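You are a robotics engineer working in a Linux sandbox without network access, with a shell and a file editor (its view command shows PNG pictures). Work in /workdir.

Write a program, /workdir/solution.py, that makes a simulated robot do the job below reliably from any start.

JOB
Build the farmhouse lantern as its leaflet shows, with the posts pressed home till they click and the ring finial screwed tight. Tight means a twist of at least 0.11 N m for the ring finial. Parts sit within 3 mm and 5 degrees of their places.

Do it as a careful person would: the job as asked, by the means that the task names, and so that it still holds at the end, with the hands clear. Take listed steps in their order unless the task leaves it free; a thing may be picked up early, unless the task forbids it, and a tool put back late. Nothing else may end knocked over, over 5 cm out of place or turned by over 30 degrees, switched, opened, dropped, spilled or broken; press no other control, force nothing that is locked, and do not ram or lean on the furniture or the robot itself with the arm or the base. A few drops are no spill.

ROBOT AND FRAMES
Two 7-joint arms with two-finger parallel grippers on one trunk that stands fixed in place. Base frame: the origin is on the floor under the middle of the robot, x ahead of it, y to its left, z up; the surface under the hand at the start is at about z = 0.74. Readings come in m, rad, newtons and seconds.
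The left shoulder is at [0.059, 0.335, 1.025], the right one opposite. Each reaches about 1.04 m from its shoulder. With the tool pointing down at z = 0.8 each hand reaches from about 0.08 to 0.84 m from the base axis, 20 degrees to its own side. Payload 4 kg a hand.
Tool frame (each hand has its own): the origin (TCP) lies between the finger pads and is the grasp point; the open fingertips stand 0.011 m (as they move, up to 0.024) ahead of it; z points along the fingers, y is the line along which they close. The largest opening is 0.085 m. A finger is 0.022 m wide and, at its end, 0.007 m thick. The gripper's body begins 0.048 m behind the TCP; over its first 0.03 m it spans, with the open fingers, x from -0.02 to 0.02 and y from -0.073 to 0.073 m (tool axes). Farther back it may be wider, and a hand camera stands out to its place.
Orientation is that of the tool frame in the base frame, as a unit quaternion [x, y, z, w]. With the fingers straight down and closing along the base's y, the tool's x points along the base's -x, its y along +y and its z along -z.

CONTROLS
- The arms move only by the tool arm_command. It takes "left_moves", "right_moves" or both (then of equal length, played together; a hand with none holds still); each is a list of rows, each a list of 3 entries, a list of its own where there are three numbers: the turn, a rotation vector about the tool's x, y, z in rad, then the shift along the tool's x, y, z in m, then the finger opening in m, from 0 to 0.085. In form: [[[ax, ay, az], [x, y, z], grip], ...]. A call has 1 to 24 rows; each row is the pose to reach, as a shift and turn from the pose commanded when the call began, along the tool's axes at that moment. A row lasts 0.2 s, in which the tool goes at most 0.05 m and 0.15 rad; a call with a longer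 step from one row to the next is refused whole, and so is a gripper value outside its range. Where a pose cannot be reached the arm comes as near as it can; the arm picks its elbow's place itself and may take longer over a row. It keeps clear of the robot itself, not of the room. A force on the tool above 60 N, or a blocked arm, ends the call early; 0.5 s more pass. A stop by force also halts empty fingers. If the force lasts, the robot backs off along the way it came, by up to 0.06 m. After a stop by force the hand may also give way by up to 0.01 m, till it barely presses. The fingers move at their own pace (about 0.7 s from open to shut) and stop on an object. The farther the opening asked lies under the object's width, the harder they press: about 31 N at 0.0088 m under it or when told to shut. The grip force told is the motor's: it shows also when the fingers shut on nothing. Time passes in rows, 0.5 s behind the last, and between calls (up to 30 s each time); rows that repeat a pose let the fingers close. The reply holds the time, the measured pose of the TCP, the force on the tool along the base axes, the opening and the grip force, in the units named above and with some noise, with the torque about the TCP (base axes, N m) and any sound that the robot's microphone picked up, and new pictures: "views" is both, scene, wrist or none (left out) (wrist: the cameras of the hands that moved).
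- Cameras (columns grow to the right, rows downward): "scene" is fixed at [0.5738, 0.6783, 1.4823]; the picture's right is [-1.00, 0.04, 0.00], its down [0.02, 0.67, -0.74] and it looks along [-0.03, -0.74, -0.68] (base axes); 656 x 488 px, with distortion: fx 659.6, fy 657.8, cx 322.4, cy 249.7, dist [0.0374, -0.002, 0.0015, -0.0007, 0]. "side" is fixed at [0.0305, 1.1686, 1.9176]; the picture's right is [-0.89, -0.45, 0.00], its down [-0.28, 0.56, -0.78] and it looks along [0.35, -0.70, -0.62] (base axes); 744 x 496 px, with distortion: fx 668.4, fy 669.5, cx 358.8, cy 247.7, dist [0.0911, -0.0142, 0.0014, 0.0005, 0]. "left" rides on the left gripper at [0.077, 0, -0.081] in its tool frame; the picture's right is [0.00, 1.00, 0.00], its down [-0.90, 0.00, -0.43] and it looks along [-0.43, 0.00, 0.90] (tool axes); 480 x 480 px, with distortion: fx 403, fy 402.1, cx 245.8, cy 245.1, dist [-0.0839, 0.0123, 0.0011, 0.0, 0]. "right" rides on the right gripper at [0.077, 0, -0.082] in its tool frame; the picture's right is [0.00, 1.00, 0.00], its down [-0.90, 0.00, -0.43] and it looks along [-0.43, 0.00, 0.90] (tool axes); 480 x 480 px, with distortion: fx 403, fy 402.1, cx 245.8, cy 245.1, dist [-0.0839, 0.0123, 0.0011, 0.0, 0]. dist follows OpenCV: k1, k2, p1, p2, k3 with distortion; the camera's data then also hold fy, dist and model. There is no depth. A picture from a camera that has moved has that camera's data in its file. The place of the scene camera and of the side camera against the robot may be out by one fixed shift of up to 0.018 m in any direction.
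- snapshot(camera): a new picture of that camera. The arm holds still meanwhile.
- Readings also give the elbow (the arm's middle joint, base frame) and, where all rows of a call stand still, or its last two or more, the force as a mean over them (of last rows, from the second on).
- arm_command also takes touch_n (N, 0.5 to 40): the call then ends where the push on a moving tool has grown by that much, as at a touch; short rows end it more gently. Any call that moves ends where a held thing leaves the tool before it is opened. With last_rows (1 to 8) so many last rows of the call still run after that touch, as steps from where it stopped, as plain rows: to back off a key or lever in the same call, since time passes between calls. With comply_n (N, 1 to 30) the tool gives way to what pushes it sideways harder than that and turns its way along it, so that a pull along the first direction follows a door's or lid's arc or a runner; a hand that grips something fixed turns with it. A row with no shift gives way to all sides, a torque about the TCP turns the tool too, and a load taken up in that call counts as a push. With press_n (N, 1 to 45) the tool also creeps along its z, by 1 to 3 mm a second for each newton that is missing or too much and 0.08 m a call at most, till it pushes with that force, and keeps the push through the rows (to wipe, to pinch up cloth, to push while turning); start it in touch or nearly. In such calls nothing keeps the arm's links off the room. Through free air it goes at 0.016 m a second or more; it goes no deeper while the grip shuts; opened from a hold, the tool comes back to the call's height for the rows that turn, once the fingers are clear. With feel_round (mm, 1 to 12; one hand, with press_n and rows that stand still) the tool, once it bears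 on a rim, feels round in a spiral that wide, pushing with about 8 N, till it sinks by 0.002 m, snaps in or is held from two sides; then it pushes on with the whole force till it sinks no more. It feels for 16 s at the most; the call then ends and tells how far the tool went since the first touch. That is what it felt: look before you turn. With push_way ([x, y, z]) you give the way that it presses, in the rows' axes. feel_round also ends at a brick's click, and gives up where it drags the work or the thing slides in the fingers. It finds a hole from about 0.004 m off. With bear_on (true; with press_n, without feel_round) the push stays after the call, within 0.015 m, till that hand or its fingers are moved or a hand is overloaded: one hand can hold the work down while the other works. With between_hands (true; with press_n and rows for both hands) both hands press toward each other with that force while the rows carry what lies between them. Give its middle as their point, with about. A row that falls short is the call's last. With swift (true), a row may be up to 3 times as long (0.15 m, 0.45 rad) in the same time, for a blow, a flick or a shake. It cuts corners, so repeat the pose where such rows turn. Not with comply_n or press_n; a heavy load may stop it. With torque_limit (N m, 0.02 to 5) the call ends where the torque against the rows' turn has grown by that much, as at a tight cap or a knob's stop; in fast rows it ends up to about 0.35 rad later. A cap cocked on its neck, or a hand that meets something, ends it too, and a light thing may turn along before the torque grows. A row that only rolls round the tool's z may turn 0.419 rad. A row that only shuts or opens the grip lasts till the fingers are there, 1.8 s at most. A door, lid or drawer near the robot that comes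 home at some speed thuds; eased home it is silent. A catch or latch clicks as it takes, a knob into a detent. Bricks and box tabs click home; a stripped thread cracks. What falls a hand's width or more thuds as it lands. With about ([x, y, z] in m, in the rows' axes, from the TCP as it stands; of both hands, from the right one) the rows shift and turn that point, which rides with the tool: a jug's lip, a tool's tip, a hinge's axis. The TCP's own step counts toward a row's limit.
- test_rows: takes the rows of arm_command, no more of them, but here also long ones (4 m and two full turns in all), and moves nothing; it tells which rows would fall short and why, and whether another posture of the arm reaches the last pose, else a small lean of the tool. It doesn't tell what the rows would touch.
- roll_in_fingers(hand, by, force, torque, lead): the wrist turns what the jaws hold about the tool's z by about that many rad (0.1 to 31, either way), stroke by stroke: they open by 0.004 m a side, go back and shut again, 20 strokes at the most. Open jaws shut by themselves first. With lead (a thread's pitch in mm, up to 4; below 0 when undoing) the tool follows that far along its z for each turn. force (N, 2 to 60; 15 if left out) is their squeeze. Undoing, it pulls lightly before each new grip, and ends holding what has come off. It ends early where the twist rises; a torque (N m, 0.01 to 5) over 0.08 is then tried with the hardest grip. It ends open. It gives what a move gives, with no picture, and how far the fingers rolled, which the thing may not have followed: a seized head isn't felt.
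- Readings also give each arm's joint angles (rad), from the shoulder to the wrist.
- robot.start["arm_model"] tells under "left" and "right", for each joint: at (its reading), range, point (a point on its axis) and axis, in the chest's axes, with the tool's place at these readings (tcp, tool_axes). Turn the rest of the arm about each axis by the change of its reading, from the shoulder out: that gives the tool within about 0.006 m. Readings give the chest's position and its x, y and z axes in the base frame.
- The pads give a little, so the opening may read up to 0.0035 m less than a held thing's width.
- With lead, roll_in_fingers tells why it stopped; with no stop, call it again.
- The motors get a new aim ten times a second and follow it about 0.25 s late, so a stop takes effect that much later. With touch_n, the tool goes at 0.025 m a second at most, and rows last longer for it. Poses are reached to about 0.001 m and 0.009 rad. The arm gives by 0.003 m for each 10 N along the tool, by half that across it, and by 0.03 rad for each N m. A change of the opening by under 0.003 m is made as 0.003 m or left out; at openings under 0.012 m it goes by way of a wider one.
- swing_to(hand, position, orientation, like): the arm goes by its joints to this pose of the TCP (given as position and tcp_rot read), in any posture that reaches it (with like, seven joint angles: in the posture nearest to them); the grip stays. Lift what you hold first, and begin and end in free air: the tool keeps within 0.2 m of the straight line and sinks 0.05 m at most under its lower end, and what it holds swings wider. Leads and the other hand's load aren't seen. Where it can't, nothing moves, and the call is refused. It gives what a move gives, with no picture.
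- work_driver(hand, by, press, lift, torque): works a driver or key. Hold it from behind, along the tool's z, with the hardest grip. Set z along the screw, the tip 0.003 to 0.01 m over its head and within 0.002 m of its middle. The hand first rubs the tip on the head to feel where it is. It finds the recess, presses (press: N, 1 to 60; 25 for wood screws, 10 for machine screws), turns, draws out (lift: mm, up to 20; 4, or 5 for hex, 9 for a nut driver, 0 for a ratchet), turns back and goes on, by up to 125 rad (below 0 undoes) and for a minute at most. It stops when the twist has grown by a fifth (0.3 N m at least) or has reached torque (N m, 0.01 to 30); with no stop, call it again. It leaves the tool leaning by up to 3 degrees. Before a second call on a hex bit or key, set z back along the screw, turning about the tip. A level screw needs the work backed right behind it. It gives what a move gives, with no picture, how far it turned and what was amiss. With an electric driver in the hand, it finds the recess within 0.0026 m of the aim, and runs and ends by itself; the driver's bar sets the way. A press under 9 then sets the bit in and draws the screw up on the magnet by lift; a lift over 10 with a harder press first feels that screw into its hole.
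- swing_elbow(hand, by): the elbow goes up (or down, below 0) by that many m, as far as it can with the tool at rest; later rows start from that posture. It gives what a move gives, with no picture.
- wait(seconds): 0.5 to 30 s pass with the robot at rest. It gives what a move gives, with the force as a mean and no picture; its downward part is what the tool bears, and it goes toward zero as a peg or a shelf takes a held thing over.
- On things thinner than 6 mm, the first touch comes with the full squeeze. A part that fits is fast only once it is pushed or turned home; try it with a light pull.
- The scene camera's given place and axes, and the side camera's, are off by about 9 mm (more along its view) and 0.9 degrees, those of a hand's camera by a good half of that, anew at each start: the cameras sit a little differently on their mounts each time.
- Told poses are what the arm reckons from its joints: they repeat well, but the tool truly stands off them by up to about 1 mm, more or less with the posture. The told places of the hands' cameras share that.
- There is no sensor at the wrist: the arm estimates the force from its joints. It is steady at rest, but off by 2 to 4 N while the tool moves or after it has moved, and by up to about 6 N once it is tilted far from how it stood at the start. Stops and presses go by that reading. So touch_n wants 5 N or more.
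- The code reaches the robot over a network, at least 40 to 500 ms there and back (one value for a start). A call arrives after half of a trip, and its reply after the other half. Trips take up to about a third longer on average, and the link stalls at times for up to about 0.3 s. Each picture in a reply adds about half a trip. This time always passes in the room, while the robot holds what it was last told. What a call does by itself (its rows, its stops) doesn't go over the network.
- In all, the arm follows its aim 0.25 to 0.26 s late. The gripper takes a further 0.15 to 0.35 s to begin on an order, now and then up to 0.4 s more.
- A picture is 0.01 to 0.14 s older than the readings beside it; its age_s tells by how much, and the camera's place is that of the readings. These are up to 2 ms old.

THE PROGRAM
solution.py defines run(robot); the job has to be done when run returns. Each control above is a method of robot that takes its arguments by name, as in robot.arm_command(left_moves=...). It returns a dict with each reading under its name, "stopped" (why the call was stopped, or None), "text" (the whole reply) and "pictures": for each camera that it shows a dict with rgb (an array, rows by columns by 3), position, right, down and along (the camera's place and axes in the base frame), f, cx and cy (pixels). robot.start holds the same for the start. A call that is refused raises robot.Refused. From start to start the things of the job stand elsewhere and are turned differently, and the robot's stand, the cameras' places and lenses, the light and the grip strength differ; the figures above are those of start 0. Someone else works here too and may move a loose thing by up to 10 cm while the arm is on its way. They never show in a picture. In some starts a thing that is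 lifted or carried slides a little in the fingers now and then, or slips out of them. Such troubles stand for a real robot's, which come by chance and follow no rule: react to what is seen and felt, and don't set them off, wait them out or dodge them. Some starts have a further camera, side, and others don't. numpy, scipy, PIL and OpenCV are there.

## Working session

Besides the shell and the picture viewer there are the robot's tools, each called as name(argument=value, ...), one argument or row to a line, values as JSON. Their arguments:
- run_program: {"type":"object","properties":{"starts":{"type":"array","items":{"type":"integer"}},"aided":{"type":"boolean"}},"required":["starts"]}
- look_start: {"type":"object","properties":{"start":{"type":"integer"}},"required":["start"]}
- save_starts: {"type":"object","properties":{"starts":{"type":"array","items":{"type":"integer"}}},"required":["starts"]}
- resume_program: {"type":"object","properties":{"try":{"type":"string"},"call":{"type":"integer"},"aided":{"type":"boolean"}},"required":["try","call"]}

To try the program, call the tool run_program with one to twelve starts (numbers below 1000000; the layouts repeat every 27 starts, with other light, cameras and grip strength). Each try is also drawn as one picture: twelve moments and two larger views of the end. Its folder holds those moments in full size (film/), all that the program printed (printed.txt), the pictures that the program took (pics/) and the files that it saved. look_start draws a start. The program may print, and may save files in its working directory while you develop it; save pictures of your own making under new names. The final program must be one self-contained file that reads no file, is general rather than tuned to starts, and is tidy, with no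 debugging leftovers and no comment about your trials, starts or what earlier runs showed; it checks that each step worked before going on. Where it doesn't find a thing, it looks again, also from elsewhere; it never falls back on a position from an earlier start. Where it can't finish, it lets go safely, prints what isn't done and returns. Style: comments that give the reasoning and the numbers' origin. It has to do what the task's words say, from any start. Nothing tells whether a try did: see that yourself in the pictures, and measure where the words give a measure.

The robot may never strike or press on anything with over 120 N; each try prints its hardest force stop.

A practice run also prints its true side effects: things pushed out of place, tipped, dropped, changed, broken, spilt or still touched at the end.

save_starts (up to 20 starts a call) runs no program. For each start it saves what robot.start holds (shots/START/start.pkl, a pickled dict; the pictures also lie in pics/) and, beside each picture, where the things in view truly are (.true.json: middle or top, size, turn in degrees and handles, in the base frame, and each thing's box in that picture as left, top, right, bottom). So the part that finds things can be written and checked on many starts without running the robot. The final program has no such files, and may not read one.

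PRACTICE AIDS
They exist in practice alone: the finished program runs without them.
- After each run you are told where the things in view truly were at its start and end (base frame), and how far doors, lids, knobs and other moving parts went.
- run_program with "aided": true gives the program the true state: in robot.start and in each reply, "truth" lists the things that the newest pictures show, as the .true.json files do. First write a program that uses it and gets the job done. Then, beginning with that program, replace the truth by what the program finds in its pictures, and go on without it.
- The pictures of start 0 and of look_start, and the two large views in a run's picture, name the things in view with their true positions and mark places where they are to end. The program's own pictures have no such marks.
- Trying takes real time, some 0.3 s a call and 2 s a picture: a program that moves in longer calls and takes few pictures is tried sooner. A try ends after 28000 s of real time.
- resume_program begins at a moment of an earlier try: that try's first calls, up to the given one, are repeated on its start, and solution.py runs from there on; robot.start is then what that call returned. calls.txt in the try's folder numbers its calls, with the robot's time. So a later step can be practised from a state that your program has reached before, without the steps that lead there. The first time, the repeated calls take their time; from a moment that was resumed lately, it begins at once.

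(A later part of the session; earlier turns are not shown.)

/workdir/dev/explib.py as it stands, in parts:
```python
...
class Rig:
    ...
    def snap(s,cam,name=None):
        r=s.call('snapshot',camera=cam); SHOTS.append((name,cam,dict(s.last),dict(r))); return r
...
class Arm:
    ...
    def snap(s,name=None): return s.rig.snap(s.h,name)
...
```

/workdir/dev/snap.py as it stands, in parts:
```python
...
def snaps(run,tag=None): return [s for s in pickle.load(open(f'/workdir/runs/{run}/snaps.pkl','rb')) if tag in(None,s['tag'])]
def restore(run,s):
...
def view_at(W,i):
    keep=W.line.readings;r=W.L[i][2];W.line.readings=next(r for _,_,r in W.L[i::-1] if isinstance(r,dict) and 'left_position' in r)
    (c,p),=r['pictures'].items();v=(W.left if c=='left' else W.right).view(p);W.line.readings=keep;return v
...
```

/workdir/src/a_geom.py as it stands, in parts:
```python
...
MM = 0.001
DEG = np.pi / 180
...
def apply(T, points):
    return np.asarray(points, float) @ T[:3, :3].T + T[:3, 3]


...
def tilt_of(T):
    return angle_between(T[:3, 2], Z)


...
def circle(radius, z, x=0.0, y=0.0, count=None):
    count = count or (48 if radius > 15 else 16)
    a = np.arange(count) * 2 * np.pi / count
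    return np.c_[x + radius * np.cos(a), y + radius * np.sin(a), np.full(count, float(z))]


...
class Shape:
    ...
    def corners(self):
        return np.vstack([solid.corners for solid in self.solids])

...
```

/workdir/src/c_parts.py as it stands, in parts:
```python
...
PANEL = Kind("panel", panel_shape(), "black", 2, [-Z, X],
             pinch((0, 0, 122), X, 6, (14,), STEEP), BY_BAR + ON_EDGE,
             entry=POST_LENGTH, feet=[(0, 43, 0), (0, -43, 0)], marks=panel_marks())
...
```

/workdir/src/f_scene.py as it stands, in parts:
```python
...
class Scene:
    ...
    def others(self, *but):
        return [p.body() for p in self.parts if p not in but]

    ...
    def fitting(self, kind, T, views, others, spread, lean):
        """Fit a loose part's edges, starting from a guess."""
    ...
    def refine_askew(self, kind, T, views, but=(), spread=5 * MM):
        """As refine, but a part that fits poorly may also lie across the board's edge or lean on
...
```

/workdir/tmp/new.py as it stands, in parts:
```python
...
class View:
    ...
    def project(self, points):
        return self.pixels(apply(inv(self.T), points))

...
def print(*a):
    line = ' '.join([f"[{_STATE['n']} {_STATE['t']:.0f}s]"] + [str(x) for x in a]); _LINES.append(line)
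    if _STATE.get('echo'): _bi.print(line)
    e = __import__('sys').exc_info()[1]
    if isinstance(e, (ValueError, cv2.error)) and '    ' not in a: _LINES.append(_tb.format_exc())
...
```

```bash
cd /workdir && cat dev/s54.py; cat dev/snap.py; cat dev/s53.py; cat tmp/ed1.py
```

```text
exec(open('/workdir/dev/snap.py').read())
def shade(view,T,others):
    out=[]
    for z,way in ((129,-1),(0,1)):
        for side in (1,-1):
            pts=apply(T,np.array([[(x,side*(45.5-i),z+way*i) for x in (3,-3)] for i in (0.5,3.5,-2.5)])*MM)
            px=view.project(pts)
            if not view.inside(px).all() or view.hidden(pts.reshape(-1,3),others).any(): out.append(np.nan);continue
            tip,bar,bg=sample(view.image.mean(2),px).max(1)
            out.append((bg-tip)/(bg-bar) if bg>1.3*bar else np.nan)
    return np.array(out)
for run in sys.argv[1:]:
    seen=set()
    for s in snaps(run,'check'):
        if s['parts'][s['part']][0]!='panel' or tilt_of(s['parts'][s['part']][2])<0.6: continue
        W=restore(run,s);p=W.part;n=s['n'];others=W.scene.others(p)
        idx=[i for i in range(n,n-6,-1) if W.L[i][0]=='snapshot'][:2]
        views=[view_at(W,i) for i in idx];T0=W.scene.refine_askew(PANEL,p.T,views,[p],2.5*MM).T
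        if len(seen)>1: continue
        seen.add(n)
        for v in views:
            T=W.scene.fitting(PANEL,T0,[v],others,1.5*MM,1*DEG).T
            sh=shade(v,T,others);print(run,n,round(norm(v.T[:3,3]-p.middle),2),round(tilt_of(T)/DEG,1),sh,round(np.nanmean(sh[:2])-np.nanmean(sh[2:]),2))
exec(open('/workdir/dev/h.py').read())
sys.path.insert(0,'/workdir/dev')
import rl,functools
KINDS={k.name:k for k in (BASE,HOLDER,WREATH,CANDLE,POST,PANEL,FRAME,ROOF,DISC,FINIAL)}
class Done(BaseException): pass
@functools.lru_cache(1)
def tape(run): return rl.load(run)
def snaps(run,tag=None): return [s for s in pickle.load(open(f'/workdir/runs/{run}/snaps.pkl','rb')) if tag in(None,s['tag'])]
def restore(run,s):
    L=tape(run);W=Builder(Still(L[0][2]));sc=W.scene
    W.line.readings=next(r for _,_,r in L[s['n']::-1] if isinstance(r,dict) and 'left_position' in r)
    for h,m,o in zip(W.hands,s['mounts'],s['orders']): h.mount,h.order=m,o;h.note_aim(None)
    sc.board,sc.wary=s['board'],s['wary'];sc.parts=[Part(KINDS[k],T.copy()) for k,_,T,_ in s['parts']];sc.base=sc.parts[s['base']]
    for p,(_,host,_,w) in zip(sc.parts,s['parts']):
        p.width=w;p.host=host and {'base':sc.base,'left':W.left,'right':W.right}[host]
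        if p.host in W.hands: p.host.load=p
    for p in sc.fitted():
        under={ROOF:FRAME,DISC:ROOF,FINIAL:ROOF,WREATH:HOLDER,CANDLE:HOLDER}.get(p.kind);p.anchor=sc.fitted(under)[0] if under else sc.base
        p.place=inv(p.anchor.T)@p.T;p.place[:2,3]=np.round(p.place[:2,3]/0.052)*0.052
    W.seat=s['seat'] and Seat(KINDS[s['seat'][0]],sc.parts[s['seat'][1]],s['seat'][2])
    W.part=None if s['part'] is None else sc.parts[s['part']];W.L=L
    return W
def view_at(W,i):
    keep=W.line.readings;r=W.L[i][2];W.line.readings=next(r for _,_,r in W.L[i::-1] if isinstance(r,dict) and 'left_position' in r)
    (c,p),=r['pictures'].items();v=(W.left if c=='left' else W.right).view(p);W.line.readings=keep;return v
def truth_at(W,i):
    t=W.L[i][2].get('truth',[]);return t['things'] if isinstance(t,dict) else t
exec(open('/workdir/dev/snap.py').read())
import os
for run in sys.argv[1:]:
    out=[];last=None
    for s in snaps(run,'held'):
        name=s['parts'][s['part']][0]
        if name not in('post','panel','candle'): continue
        key=(name,sum(1 for p in s['parts'] if p[1]=='base'),s['part'])
        W=restore(run,s);p=W.part;n=s['n']
        if key==last: continue
        if not (W.L[n][0]=='snapshot' and W.L[n-1][0]=='snapshot'): continue
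        views=[view_at(W,n-1),view_at(W,n)]
        if views[0].hand is not p.host: continue
        if W.seat.error(p.T)[2,3]>0.2 or tilt_of(p.T)>0.5: continue
        last=key
        try: W.gauge_held(p,W.seat,views).adopt()
        except Mishap: continue
        out.append(f"{name[:3]}{n}:"+'/'.join(f'{W.scene.way_round(p,[v]):.0f}' for v in views))
    print(run,' '.join(out))
import re
def sub(f,a,b,n=1):
    s=open('src/'+f).read(); assert s.count(a)>=1,(f,a); assert n==0 or s.count(a)==n,(f,a,s.count(a)); open('src/'+f,'w').write(s.replace(a,b))
def span(f,start,end,new):
    s=open('src/'+f).read(); i=s.index(start); j=s.index(end,i); open('src/'+f,'w').write(s[:i]+new+s[j:])
```

```bash
cd /workdir && cat src/b_view.py; cat dev/wrap.py
```

```text
# ------------------------------------------------------------------------------------------
# Pictures, and fitting shapes to their edges
# ------------------------------------------------------------------------------------------

class Unknown:
    """A pose to be estimated, with its prior spread about and along its own axes."""

    def __init__(self, T, turn_sigma, shift_sigma):
        self.T = self.prior = np.array(T, float)
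        self.sigma = np.r_[np.broadcast_to(turn_sigma, 3), np.broadcast_to(shift_sigma, 3)]


class Inverse:
    """The inverse of an Unknown, as a link in a chain of poses."""

    def __init__(self, of):
        self.of = of

    @property
    def T(self):
        return inv(self.of.T)


def product(chain):
    T = np.eye(4)
    for link in chain:
        T = T @ (link if isinstance(link, np.ndarray) else link.T)
    return T


def backwards(chain):
    return [inv(k) if isinstance(k, np.ndarray) else k.of if isinstance(k, Inverse) else Inverse(k) for k in chain[::-1]]


def slopes(chain, points, gains, unknowns):
    """How gains . (chain @ points) changes with small turns and shifts of the unknowns."""
    rows = np.zeros((len(points), 6 * len(unknowns)))
    for k, link in enumerate(chain):
        inverted = isinstance(link, Inverse)
        for column, unknown in enumerate(unknowns):
            if unknown is (link.of if inverted else link):
                cut = k if inverted else k + 1
                local = gains @ product(chain[:cut])[:3, :3]
                moved = np.c_[np.cross(apply(product(chain[cut:]), points), local), local]
                rows[:, 6 * column:6 * column + 6] += -moved if inverted else moved
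    return rows


def sample(image, pixels):
    """Bilinear look-up for any array of pixel places."""
    flat = pixels.reshape(-1, 2).astype(np.float32)
    padded = np.pad(flat, ((0, -len(flat) % 1024), (0, 0))).reshape(-1, 1024, 2)
    values = cv2.remap(image, padded, None, cv2.INTER_LINEAR, borderMode=cv2.BORDER_REPLICATE)
    return values.reshape((-1,) + image.shape[2:])[:len(flat)].reshape(pixels.shape[:-1] + image.shape[2:])


class View:
    """One picture. chain is the camera's pose as a product of known and unknown poses; screens
    are the bodies of the robot as they stood when it was taken."""

    def __init__(self, picture, chain, screens=()):
        self.picture, self.chain, self.screens = picture, list(chain), list(screens)
        self.focal = np.array([picture["f"], picture.get("fy", picture["f"])])
        self.centre = np.array([picture["cx"], picture["cy"]])
        self.dist = np.asarray(picture.get("dist", np.zeros(5)), float)
        self.size = np.array(picture["rgb"].shape[1::-1])

    @cached_property
    def image(self):
        return cv2.GaussianBlur(self.picture["rgb"].astype(np.float32), (0, 0), 0.6)

    @cached_property
    def colours(self):
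        return colours(self.image)

    @property
    def T(self):
        return product(self.chain)

    def pixels(self, points):
        """Camera frame to pixels, by OpenCV's lens model. What is behind or far aside lands far out."""
        p = np.clip(points[..., :2] / np.maximum(points[..., 2:], 1e-3), -1.5, 1.5)
        x, y = p[..., 0], p[..., 1]
        k1, k2, p1, p2, k3 = self.dist
        r2 = x * x + y * y
        radial = 1 + r2 * (k1 + r2 * (k2 + r2 * k3))
        bent = np.stack([x * radial + 2 * p1 * x * y + p2 * (r2 + 2 * x * x),
                         y * radial + p1 * (r2 + 2 * y * y) + 2 * p2 * x * y], -1)
        return bent * self.focal + self.centre

    def project(self, points):
        return self.pixels(apply(inv(self.T), points))

    def inside(self, pixels, border=3):
        return ((pixels > border) & (pixels < self.size - 1 - border)).all(-1)

    def on_plane(self, pixels, z):
        """The points at height z that these pixels look at."""
        K = np.array([[self.focal[0], 0, self.centre[0]], [0, self.focal[1], self.centre[1]], [0, 0, 1]])
        flat = cv2.undistortPoints(np.asarray(pixels, float).reshape(-1, 1, 2), K, self.dist)[:, 0]
        T = self.T
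        rays = np.c_[flat, np.ones(len(flat))] @ T[:3, :3].T
        return T[:3, 3] + rays * ((z - T[2, 3]) / np.minimum(rays[:, 2], -1e-3))[:, None]

    def hidden(self, points, bodies):
        """Which of these points (base frame) lie behind the robot or one of the bodies."""
        eye = self.T[:3, 3]
        hidden = np.zeros(len(points), bool)
        for body in self.screens + list(bodies):
            back = inv(body.T)
            local, lens = apply(back, points), apply(back, eye)
            for solid in body.solids:
                if solid.distance(lens) > 3 * MM:
                    hidden |= solid.hides(lens, local, 0.8 * MM)
        return hidden


class Sight:
    """One shape in one view. chain leads from the shape's frame to the camera's; others are
    the bodies that may stand in front of it."""

    FAINT = 2.5  # grey levels per pixel; the grain alone gives up to about 2

    def __init__(self, view, shape, chain, others=()):
        self.view, self.shape, self.chain, self.others = view, shape, chain, others
        self.grain = max(1.0, shape.leaves * view.focal[0] / max(product(chain)[2, 3], 0.05))   # pixels that count as one
        self.choose()

    @cached_property
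    def image(self):
        if not self.shape.leaves:
            return self.view.image
        return cv2.GaussianBlur(40 * (1 - self.view.colours["green"]), (0, 0), 0.4 * self.grain)[..., None]

    def choose(self):
        """Keep the edge samples that can be seen from the camera."""
        M = product(self.chain)
        eye = inv(M)[:3, 3]
        s = self.shape.samples
        towards = unit(eye - s[:, :3])
        first, second = (s[:, 6:9] * towards).sum(1), (s[:, 9:12] * towards).sum(1)
        # A crease beside a face that is seen nearly edge-on merges with that face's far edge.
        keep = ((first > 0) != (second > 0)) | ((s[:, 12] > 0) & (np.minimum(first, second) > 0.08))
        s = s[keep & (np.abs((s[:, 3:6] * towards).sum(1)) < 0.998)]
        s = s[self.view.inside(self.view.pixels(apply(M, s[:, :3])))]
        if len(s):
            for solid in self.shape.solids:
                s = s[~solid.hides(eye, s[:, :3], -0.25 * MM)]
            s = s[~self.view.hidden(apply(self.view.T @ M, s[:, :3]), self.others)]
        self.samples = s

    def lay_out(self):
        """Pixels of the samples, their outward normals in the picture, and how many pixels a
        sample moves along that normal for a step in the camera's frame."""
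        M, s = product(self.chain), self.samples
        points = apply(M, s[:, :3])
        self.at = self.view.pixels(points)
        slope = np.stack([self.view.pixels(points + 1e-5 * axis) - self.at for axis in np.eye(3)], -1) / 1e-5
        along = np.einsum("nij,nj->ni", slope, s[:, 3:6] @ M[:3, :3].T)
        normal = unit(along[:, ::-1] * [1, -1])
        gain = np.einsum("ni,nij->nj", normal, slope)
        sign = np.where((gain * ((s[:, 6:9] + s[:, 9:12]) @ M[:3, :3].T)).sum(1) < 0, -1.0, 1.0)[:, None]
        self.normal, self.gain = normal * sign * self.grain, gain * sign / self.grain
        # Samples closer than two pixels tell the same thing, so they share one vote.
        self.vote = np.minimum(norm(along) * self.shape.spacing * MM / (2 * self.grain), 1.0)

    def measure(self, reach):
        """For each sample, how far along its normal the picture's edge lies, and how clear that is."""
        self.lay_out()
        steps = np.arange(-reach - 1.5, reach + 1.6, 0.5)
        line = self.at[:, None] + steps[:, None] * self.normal[:, None]
        beside = (self.normal[:, ::-1] * [1, -1])[:, None]
        profile = sum(sample(self.image, line + k * beside) for k in (-1, 0, 1)) / 3
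        change = profile[:, 2:] - profile[:, :-2]
        strength = np.sqrt((change ** 2).mean(-1))
        strength[(self.samples[:, 13:] > 0) & (change.sum(-1) < 0)] = 0
        before, here, after = strength[:, :-2], strength[:, 1:-1], strength[:, 2:]
        peak = (here >= before) & (here > after) & (here > self.FAINT)
        offset = steps[2:-2] + 0.25 * (before - after) / np.minimum(before - 2 * here + after, -1e-6) * peak
        merit = peak * np.sqrt(here) * np.exp(-0.5 * (offset / (0.7 * reach)) ** 2)
        best = np.arange(len(merit)), merit.argmax(1)
        self.offset = offset[best]
        self.clear = np.where(merit[best] > 0, np.clip(here[best] / 12, 0, 1), 0.0)

    def matched(self, within):
        """The votes of the samples that lie on an edge, and the votes of all that should show."""
        if not len(self.samples):
            return 0.0, 0.0
        self.measure(within + 1)
        return float(self.vote @ ((np.abs(self.offset) < within) & (self.clear > 0.25))), float(self.vote.sum())


def agreement(sights, within=1.2):
    """The share of the expected edges that the pictures show; a mere glimpse counts for little."""
    hits, total = np.sum([(0.0, 0.0)] + [sight.matched(within) for sight in sights], 0)
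    return hits / (total + 8)


def unknowns_of(sights):
    links = [link.of if isinstance(link, Inverse) else link for sight in sights for link in sight.chain]
    return list({id(link): link for link in links if isinstance(link, Unknown)}.values())


def fit(sights, reaches=(8, 6, 4, 3, 2, 2, 1.5)):
    """Move the unknown poses till the shapes' edges lie on the pictures' edges: robust least
    squares, with the search narrowing from round to round. One edge is found to about 0.15 px,
    but its samples all err alike; counting 1 px for each keeps the priors at their due weight."""
    unknowns = unknowns_of(sights)
    prior = np.concatenate([u.sigma for u in unknowns]) ** -2
    for number, reach in enumerate(reaches):
        if number in (2, 5):
            for sight in sights:
                sight.choose()
        seen = [sight for sight in sights if len(sight.samples)]
        if not seen:
            return
        for sight in seen:
            sight.measure(reach)
        J = np.vstack([slopes(sight.chain, sight.samples[:, :3], sight.gain, unknowns) for sight in seen])
        offsets = np.concatenate([sight.offset for sight in seen])
        weights = np.concatenate([sight.clear * sight.vote for sight in seen])
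        away = np.concatenate([to_six(inv(u.prior) @ u.T) for u in unknowns])
        step = np.zeros(len(prior))
        for scale in (0.8, 0.5, 0.3, 0.25):
            robust = weights / (1 + ((offsets - J @ step) / (scale * reach)) ** 2) ** 2
            step = np.linalg.solve(J.T @ (J * robust[:, None]) + np.diag(prior), J.T @ (robust * offsets) - prior * away)
        for k, u in enumerate(unknowns):
            u.T = u.T @ from_six(step[6 * k:6 * k + 6])


def doubt(sights, chain, points):
    """How well these sights can tell points at the end of chain (worst sigma; z counts by half)."""
    unknowns = unknowns_of(sights)
    H = np.diag(np.concatenate([u.sigma for u in unknowns]) ** -2)
    for sight in sights:
        if len(sight.samples):
            sight.lay_out()
            J = slopes(sight.chain, sight.samples[:, :3], sight.gain, unknowns)
            H += J.T @ (J * sight.vote[:, None])
    J = slopes(chain, np.repeat(points, 3, 0), np.tile([X, Y, Z / 2], (len(points), 1)), unknowns)
    return float(np.sqrt(np.diag(J @ np.linalg.solve(H, J.T)).max()))


# ---- development wrapper: records replies, logs inner results ----
import pickle as _pk, time as _tm, traceback as _tb, builtins as _bi
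np.set_printoptions(precision=2, suppress=True, linewidth=200)
_LOG = []; _STATE = {'t': 0, 'n': 0, 'truth': {}, 'pic': 0}
def _six(T): s = to_six(T); return np.r_[s[:3] / DEG, s[3:] / MM]
_LINES = []
def print(*a):
    line = ' '.join([f"[{_STATE['n']} {_STATE['t']:.0f}s]"] + [str(x) for x in a]); _LINES.append(line)
    if _STATE.get('echo'): _bi.print(line)
    e = __import__('sys').exc_info()[1]
    if isinstance(e, (ValueError, cv2.error)) and '    ' not in a: _LINES.append(_tb.format_exc())
_TRUE = {'base':'lantern base','candle holder':'candle holder','wreath':'boxwood candle ring','candle':'pillar candle','post':'corner post','panel':'cross panel','top frame':'top frame','roof':'lantern roof','disc':'roof disc','ring finial':'ring finial'}
def _vs(kind, T):
    L = _STATE['truth'].get(_TRUE[kind.name])
    if not L: return ''
    c = apply(T, kind.shape.middle); t = min(L, key=lambda t: norm(np.array(t['centre']) - c))
    return f"vs truth {np.round((c - t['centre']) * 1000, 1)} tilt {tilt_of(T) / DEG:.1f}/{t['tilt']}"
class _Rec:
    def __init__(s, robot):
        s._r = robot; s.start = robot.start; s.Refused = robot.Refused; s._keep('start', {}, robot.start)
    def _keep(s, name, kw, r):
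        _STATE['t'] = r.get('t', _STATE['t'])
        if 'truth' in r:
            t = r['truth']; t = t['things'] if isinstance(t, dict) else t; seen = {}
            for k in t: seen.setdefault(k['name'], []).append(k)
            _STATE['truth'] = seen
        c = dict(r)
        c['pictures'] = {n: {**p, 'rgb': None} for n, p in (r.get('pictures') or {}).items()}
        _LOG.append((name, kw, c))
    def __getattr__(s, name):
        def f(**kw):
            _STATE['n'] += 1
            try: r = getattr(s._r, name)(**kw)
            except s.Refused as e:
                _LOG.append((name, kw, str(e))); raise
            s._keep(name, kw, r)
            odd = [l for l in r['text'].split('\n') if l.startswith('heard') or 'reach' in l]
            if r.get('stopped') or odd:
                h = kw.get('hand') or ('left' if 'left_moves' in kw else 'right')
                print('    ', name, h, (r.get('stopped') or '')[:50], odd or '', 'F', r.get(h + '_force'))
            return r
        return f
def _after(cls, name, say):
    old = getattr(cls, name)
    def new(self, *a, **k):
        t = _tm.process_time(); r = old(self, *a, **k); m = say(self, r, _tm.process_time() - t, *a, **k)
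        if m: print('    ', name, m)
        return r
    setattr(cls, name, new)
def _desc(T): return f"lean {angle_between(T[:3,2],-Z)/DEG:.0f} cam {heading(T[:3,0])/DEG:.0f} at {T[:3,3]}"
_after(Scene, 'calibrate', lambda s, r, t, v: f"{r:.2f} {_vs(BASE, s.base.T)} yaw {yaw_of(s.base.T)/DEG:.2f}")
_after(Scene, 'seek', lambda s, r, t, kind, *a, **k: f"{kind.name} {len(r)} {t:.1f}s " + '; '.join(f'{apply(T, kind.shape.middle)} tilt {tilt_of(T) / DEG:.0f} ' + _vs(kind, T) for T in r))
_after(Scene, 'strays', lambda s, r, t, kind, v: f"{kind.name} {len(v)} views {t:.0f}s " + '; '.join(f'colour {c:.2f} edges {e:.2f} at {apply(T, kind.shape.middle)} tilt {tilt_of(T) / DEG:.0f} ' + _vs(kind, T) for c, e, T in r))
_after(Scene, 'refine_askew', lambda s, r, t, kind, T, v, but=(), spread=None: spread and f"{kind.name} edges {r[1]:.2f} colour {np.round(verdict(s.scans(v, kind, *but), kind.shape, r[0]), 2)} moved {_six(inv(T) @ r[0])} {_vs(kind, r[0])}")
_after(Worker, 'gauge_held', lambda s, r, t, p, *a: f"{p.kind.name} agree {r.agreement:.2f} lantern {r.lantern:.2f} slid {_six(r.grip @ inv(p.local))} base {_six(inv(s.scene.base.T) @ r.base.T)[2:]} {t:.1f}s")
_after(Gauge, 'measure', lambda s, r, t, v, re: _STATE.update(last=f"agree {s.agreement:.2f} lantern {s.lantern:.2f} base {_six(inv(s.scene.base.T) @ s.base.T)[2:]}"))
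def _feet(p, seat):
    G = seat.home(p.T); d = (apply(p.T, p.kind.feet) - apply(G, p.kind.feet)) * 1000
    return f"feet {d[np.argmax(norm(d[:, :2]))]} turn {rotvec(inv(G) @ p.T) / DEG}"
_after(Worker, 'align', lambda s, r, t, p, seat, **k: _feet(p, seat) + ' ' + _vs(p.kind, p.T))
_after(Worker, 'sink', lambda s, r, t, p, seat, a: _feet(p, seat))
_after(Worker, 'viewpoint', lambda s, r, t, plan, *a: f"{plan.hand.other.name} {_desc(r[0]) if r else None} {t:.1f}s")
_after(Worker, 'approach', lambda s, r, t, plan: f"{plan.hand.name} take {_desc(plan.take.back.tools[0])} | leave {_desc(plan.leave.T @ plan.grasp.T)}")
_after(Worker, 'take', lambda s, r, t, plan: f"width {plan.part.width * 1000:.1f} in hand {_six(plan.part.local @ plan.grasp.T)}")
_after(Hand, 'swing_to', lambda s, r, t, T, q: (not r or np.abs(s.joints - q).max() > 0.25 or apart(s.T, T)[0] > 0.003) and f"{s.name} {r} posture off {s.joints - q} pose {_six(inv(T) @ s.T)}")
_after(Worker, 'gauge_free', lambda s, r, t, p, seat, *v: f"{p.kind.name} {r} {_STATE['last']} error {_six(seat.error(p.T))} " + (f"to go {seat.to_go(p.T) * 1000:.2f} yaw {yaw_of(p.T) / DEG:.0f} " if p.kind is FINIAL else '') + _vs(p.kind, p.T))
_after(Worker, 'reach_in', lambda s, r, t, *a: f"{r.name} {_desc(r.T)}")
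_after(Worker, 'move_aside', lambda s, r, t, p: f"{p.kind.name} to {p.T[:3, 3]} {_vs(p.kind, p.T)}")
_after(Scene, 'follow_lantern', lambda s, r, t, v: f"{r} {_vs(BASE, s.base.T)} {t:.1f}s")
_after(Hand, 'roll', lambda s, r, t, a, step, **k: f"{a / DEG:.0f} {k or ''} -> {r} at {s.rolled / DEG:.0f} z {s.T[2, 3] * 1000:.1f} F {s.reading('force')} M {s.reading('moment')} open {s.opening * 1000:.1f}")
_after(Hand, 'press', lambda s, r, t, f, **k: f"{f} at {s.T[:3, 3] * 1000} F {s.reading('force')} M {s.reading('moment')}")
_after(Scene, 'way_round', lambda s, r, t, p, v: f"{p.kind.name} {r:.1f} {_vs(p.kind, p.T)}")
_SNAPS = []
def _snap(W, tag, part=None, seat=None, **more):
    sc = W.scene; P = sc.parts
    def ix(p): return P.index(p) if p in P else None
    seat = seat or getattr(W, 'seat', None)
    _SNAPS.append(dict(tag=tag, n=_STATE['n'], board=sc.board.copy(), wary=sc.wary, base=ix(sc.base), part=ix(part), more=more,
        parts=[(p.kind.name, p.host and (p.host.name if p.host in W.hands else 'base'), p.local.copy(), p.width) for p in P],

        seat=seat and (seat.kind.name, ix(seat.anchor), seat.offset), mounts=[h.mount.copy() for h in W.hands], orders=[h.order for h in W.hands]))
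def _before(cls, name, do):
    old = getattr(cls, name)
    def new(self, *a, **k):
        do(self, *a, **k); return old(self, *a, **k)
    setattr(cls, name, new)
_before(Worker, 'gauge_held', lambda W, p, seat, *a, **k: _snap(W, 'held', p, seat))
_before(Worker, 'gauge_free', lambda W, p, seat, v, *a, **k: _snap(W, 'free', p, seat))
_before(Worker, 'check_on', lambda W, p, *v: _snap(W, 'check', p))
_before(Worker, 'find_lantern', lambda W: _snap(W, 'lantern'))
_before(Worker, 'move_aside', lambda W, p, *a, **k: _snap(W, 'aside', p))
_before(Builder, 'fetch', lambda W, seat: _snap(W, 'fetch', None, seat))
_before(Builder, 'recover', lambda W, a: _snap(W, 'recover'))
_run = run
def run(robot):
    try: _run(_Rec(robot))
    except Exception: _LINES.append(_tb.format_exc()); _bi.print(_tb.format_exc()[-200:])
    finally:
        if not _STATE.get('offline'):
            _pk.dump(_LOG, open('log.pkl', 'wb')); _pk.dump(_SNAPS, open('snaps.pkl', 'wb')); open('log.txt', 'w').write('\n'.join(_LINES) + '\n')
            _bi.print('mishaps', sum('     ' not in l and 'done:' not in l for l in _LINES), '|', _LINES[-1][:100])
```

```bash
cd /workdir && ls runs | tr '\n' ' ' | tail -c 900; echo; cat dev/h.py; cat > dev/s55.py <<'E'
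exec(open('/workdir/dev/snap.py').read())
rows=[]
def crops(v,T):
    out=[]
    for z in (129,0):
        for side in (1,-1):
            c=v.project(apply(T,np.array([0,side*44,z])*MM))
            s=8;M=np.array([[s,0,80-s*c[0]],[0,s,80-s*c[1]]])
            im=cv2.warpAffine(v.picture['rgb'],M,(160,160),flags=cv2.INTER_CUBIC)
            im=np.clip(255*(im/255.)**0.7,0,255).astype(np.uint8).copy()
            for x in (3,-3):
                p=v.project(apply(T,np.array([x,side*45.5,z])*MM))*s+M[:,2]
                cv2.circle(im,tuple(int(k) for k in p),2,(255,0,0),-1)
            out.append(im)
    return out
for run in sys.argv[1:]:
    seen=set()
    for s in snaps(run,'check'):
        if s['parts'][s['part']][0]!='panel' or tilt_of(s['parts'][s['part']][2])<0.6: continue
        W=restore(run,s);p=W.part;n=s['n'];others=W.scene.others(p)
        idx=[i for i in range(n,n-6,-1) if W.L[i][0]=='snapshot'][:2]
        views=[view_at(W,i) for i in idx];T0=W.scene.refine_askew(PANEL,p.T,views,[p],2.5*MM).T
        if len(seen)>0: continue
        seen.add(n);row=[]
        for v in views:
            T=W.scene.fitting(PANEL,T0,[v],others,1.5*MM,1*DEG).T
            row+=crops(v,T)
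        if len(row)==8: rows.append(np.hstack(row));print(run,n)
cv2.imwrite('/workdir/tmp/corners.png',np.vstack(rows)[...,::-1])
E
OMP_NUM_THREADS=1 python3 dev/s55.py $(ls runs | grep -E "^02[89]")
```

```text
6_start101 016_start102 016_start103 017_start0 017_start21 018_start21 019_start21 020_start0 020_start104 020_start105 020_start21 021_start109 021_start111 021_start115 021_start116 021_start120 021_start124 021_start126 021_start133 022_start109 022_start111 022_start116 022_start120 022_start124 022_start133 023_start116 024_start116 025_start137 025_start139 025_start140 025_start141 025_start148 025_start149 026_start139 027_start162 027_start167 027_start171 027_start172 027_start173 027_start175 027_start177 027_start178 027_start179 027_start183 027_start186 027_start188 028_start200 028_start201 028_start202 028_start203 028_start204 028_start205 028_start206 028_start207 028_start208 028_start209 028_start210 028_start211 029_start212 029_start214 029_start217 029_start218 029_start219 029_start220 029_start222 029_start223 029_start224 029_start228 029_start232 029_start234 
import sys,pickle,glob,time
import numpy as np
np.set_printoptions(precision=3,suppress=True,linewidth=170)
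for _f in sorted(glob.glob('/workdir/src/[a-z]_*.py')): exec(compile(open(_f).read(),_f,'exec'),globals())
from PIL import Image
def six(T): s=to_six(T); return np.r_[s[:3]/DEG,s[3:]/MM]
def draw(view,sights,scale=2,crop=None,gamma=0.8,rgb=None):
    im=(255*((view.picture['rgb'] if rgb is None else rgb)/255.)**gamma).astype(np.uint8)
    im=cv2.resize(im,None,fx=scale,fy=scale,interpolation=cv2.INTER_CUBIC)
    pts=[]
    for s in sights:
        if s.view is not view or not len(s.samples): continue
        s.measure(2.2)
        for a,o,c in zip(s.at,s.offset,s.clear):
            col=(0,255,0) if abs(o)<1.2 and c>0.25 else (255,0,0)
            cv2.circle(im,tuple(np.round(((a+0.5)*scale-0.5)*16).astype(int)),12,col,-1,cv2.LINE_AA,4)
        pts.append(s.at)
    if crop=='auto' and pts:
        p=np.vstack(pts);lo=np.maximum(p.min(0)-12,0).astype(int);hi=(p.max(0)+12).astype(int);crop=(lo[0],lo[1],hi[0],hi[1])
    if crop and crop!='auto': im=im[crop[1]*scale:crop[3]*scale,crop[0]*scale:crop[2]*scale]
    return im
def save(ims,cols=None,path='/workdir/tmp/a.png',maxw=1900):
    cols=cols or len(ims); rows=[]
    for k in range(0,len(ims),cols):
        r=ims[k:k+cols];H=max(o.shape[0] for o in r)
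        rows.append(np.hstack([np.pad(o,((0,H-o.shape[0]+2),(0,2),(0,0))) for o in r]))
    W=max(r.shape[1] for r in rows)
    M=np.vstack([np.pad(r,((0,0),(0,W-r.shape[1]),(0,0))) for r in rows])
    f=min(1,maxw/M.shape[1],1500/M.shape[0])
    if f<1: M=cv2.resize(M,None,fx=f,fy=f,interpolation=cv2.INTER_AREA)
    Image.fromarray(M).save(path)
class Still:
    Refused=RuntimeError
    def __init__(s,start): s.start=start
TRUE={'base':'lantern base','candle holder':'candle holder','wreath':'boxwood candle ring','candle':'pillar candle','post':'corner post','panel':'cross panel','top frame':'top frame','roof':'lantern roof','disc':'roof disc','ring finial':'ring finial'}
def versus(kind,T,truth):
    c=apply(T,kind.shape.middle);L=[t for t in truth if t['name']==TRUE[kind.name]]
    if not L: return 'no truth'
    t=min(L,key=lambda t:norm(np.array(t['centre'])-c))
    return f"{kind.name:13s} d {np.round((c-t['centre'])*1000,1)} tilt {tilt_of(T)/DEG:.1f}/{t['tilt']} yaw {wrap(yaw_of(T)/DEG-t['yaw'],90) if kind.turns else 0:.1f}"
def _desc(T): return f"lean {angle_between(T[:3,2],-Z)/DEG:.0f} cam {heading(T[:3,0])/DEG:.0f} at {T[:3,3]}"
028_start203 444
029_start214 407
029_start223 365
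029_start228 397
029_start234 387
```

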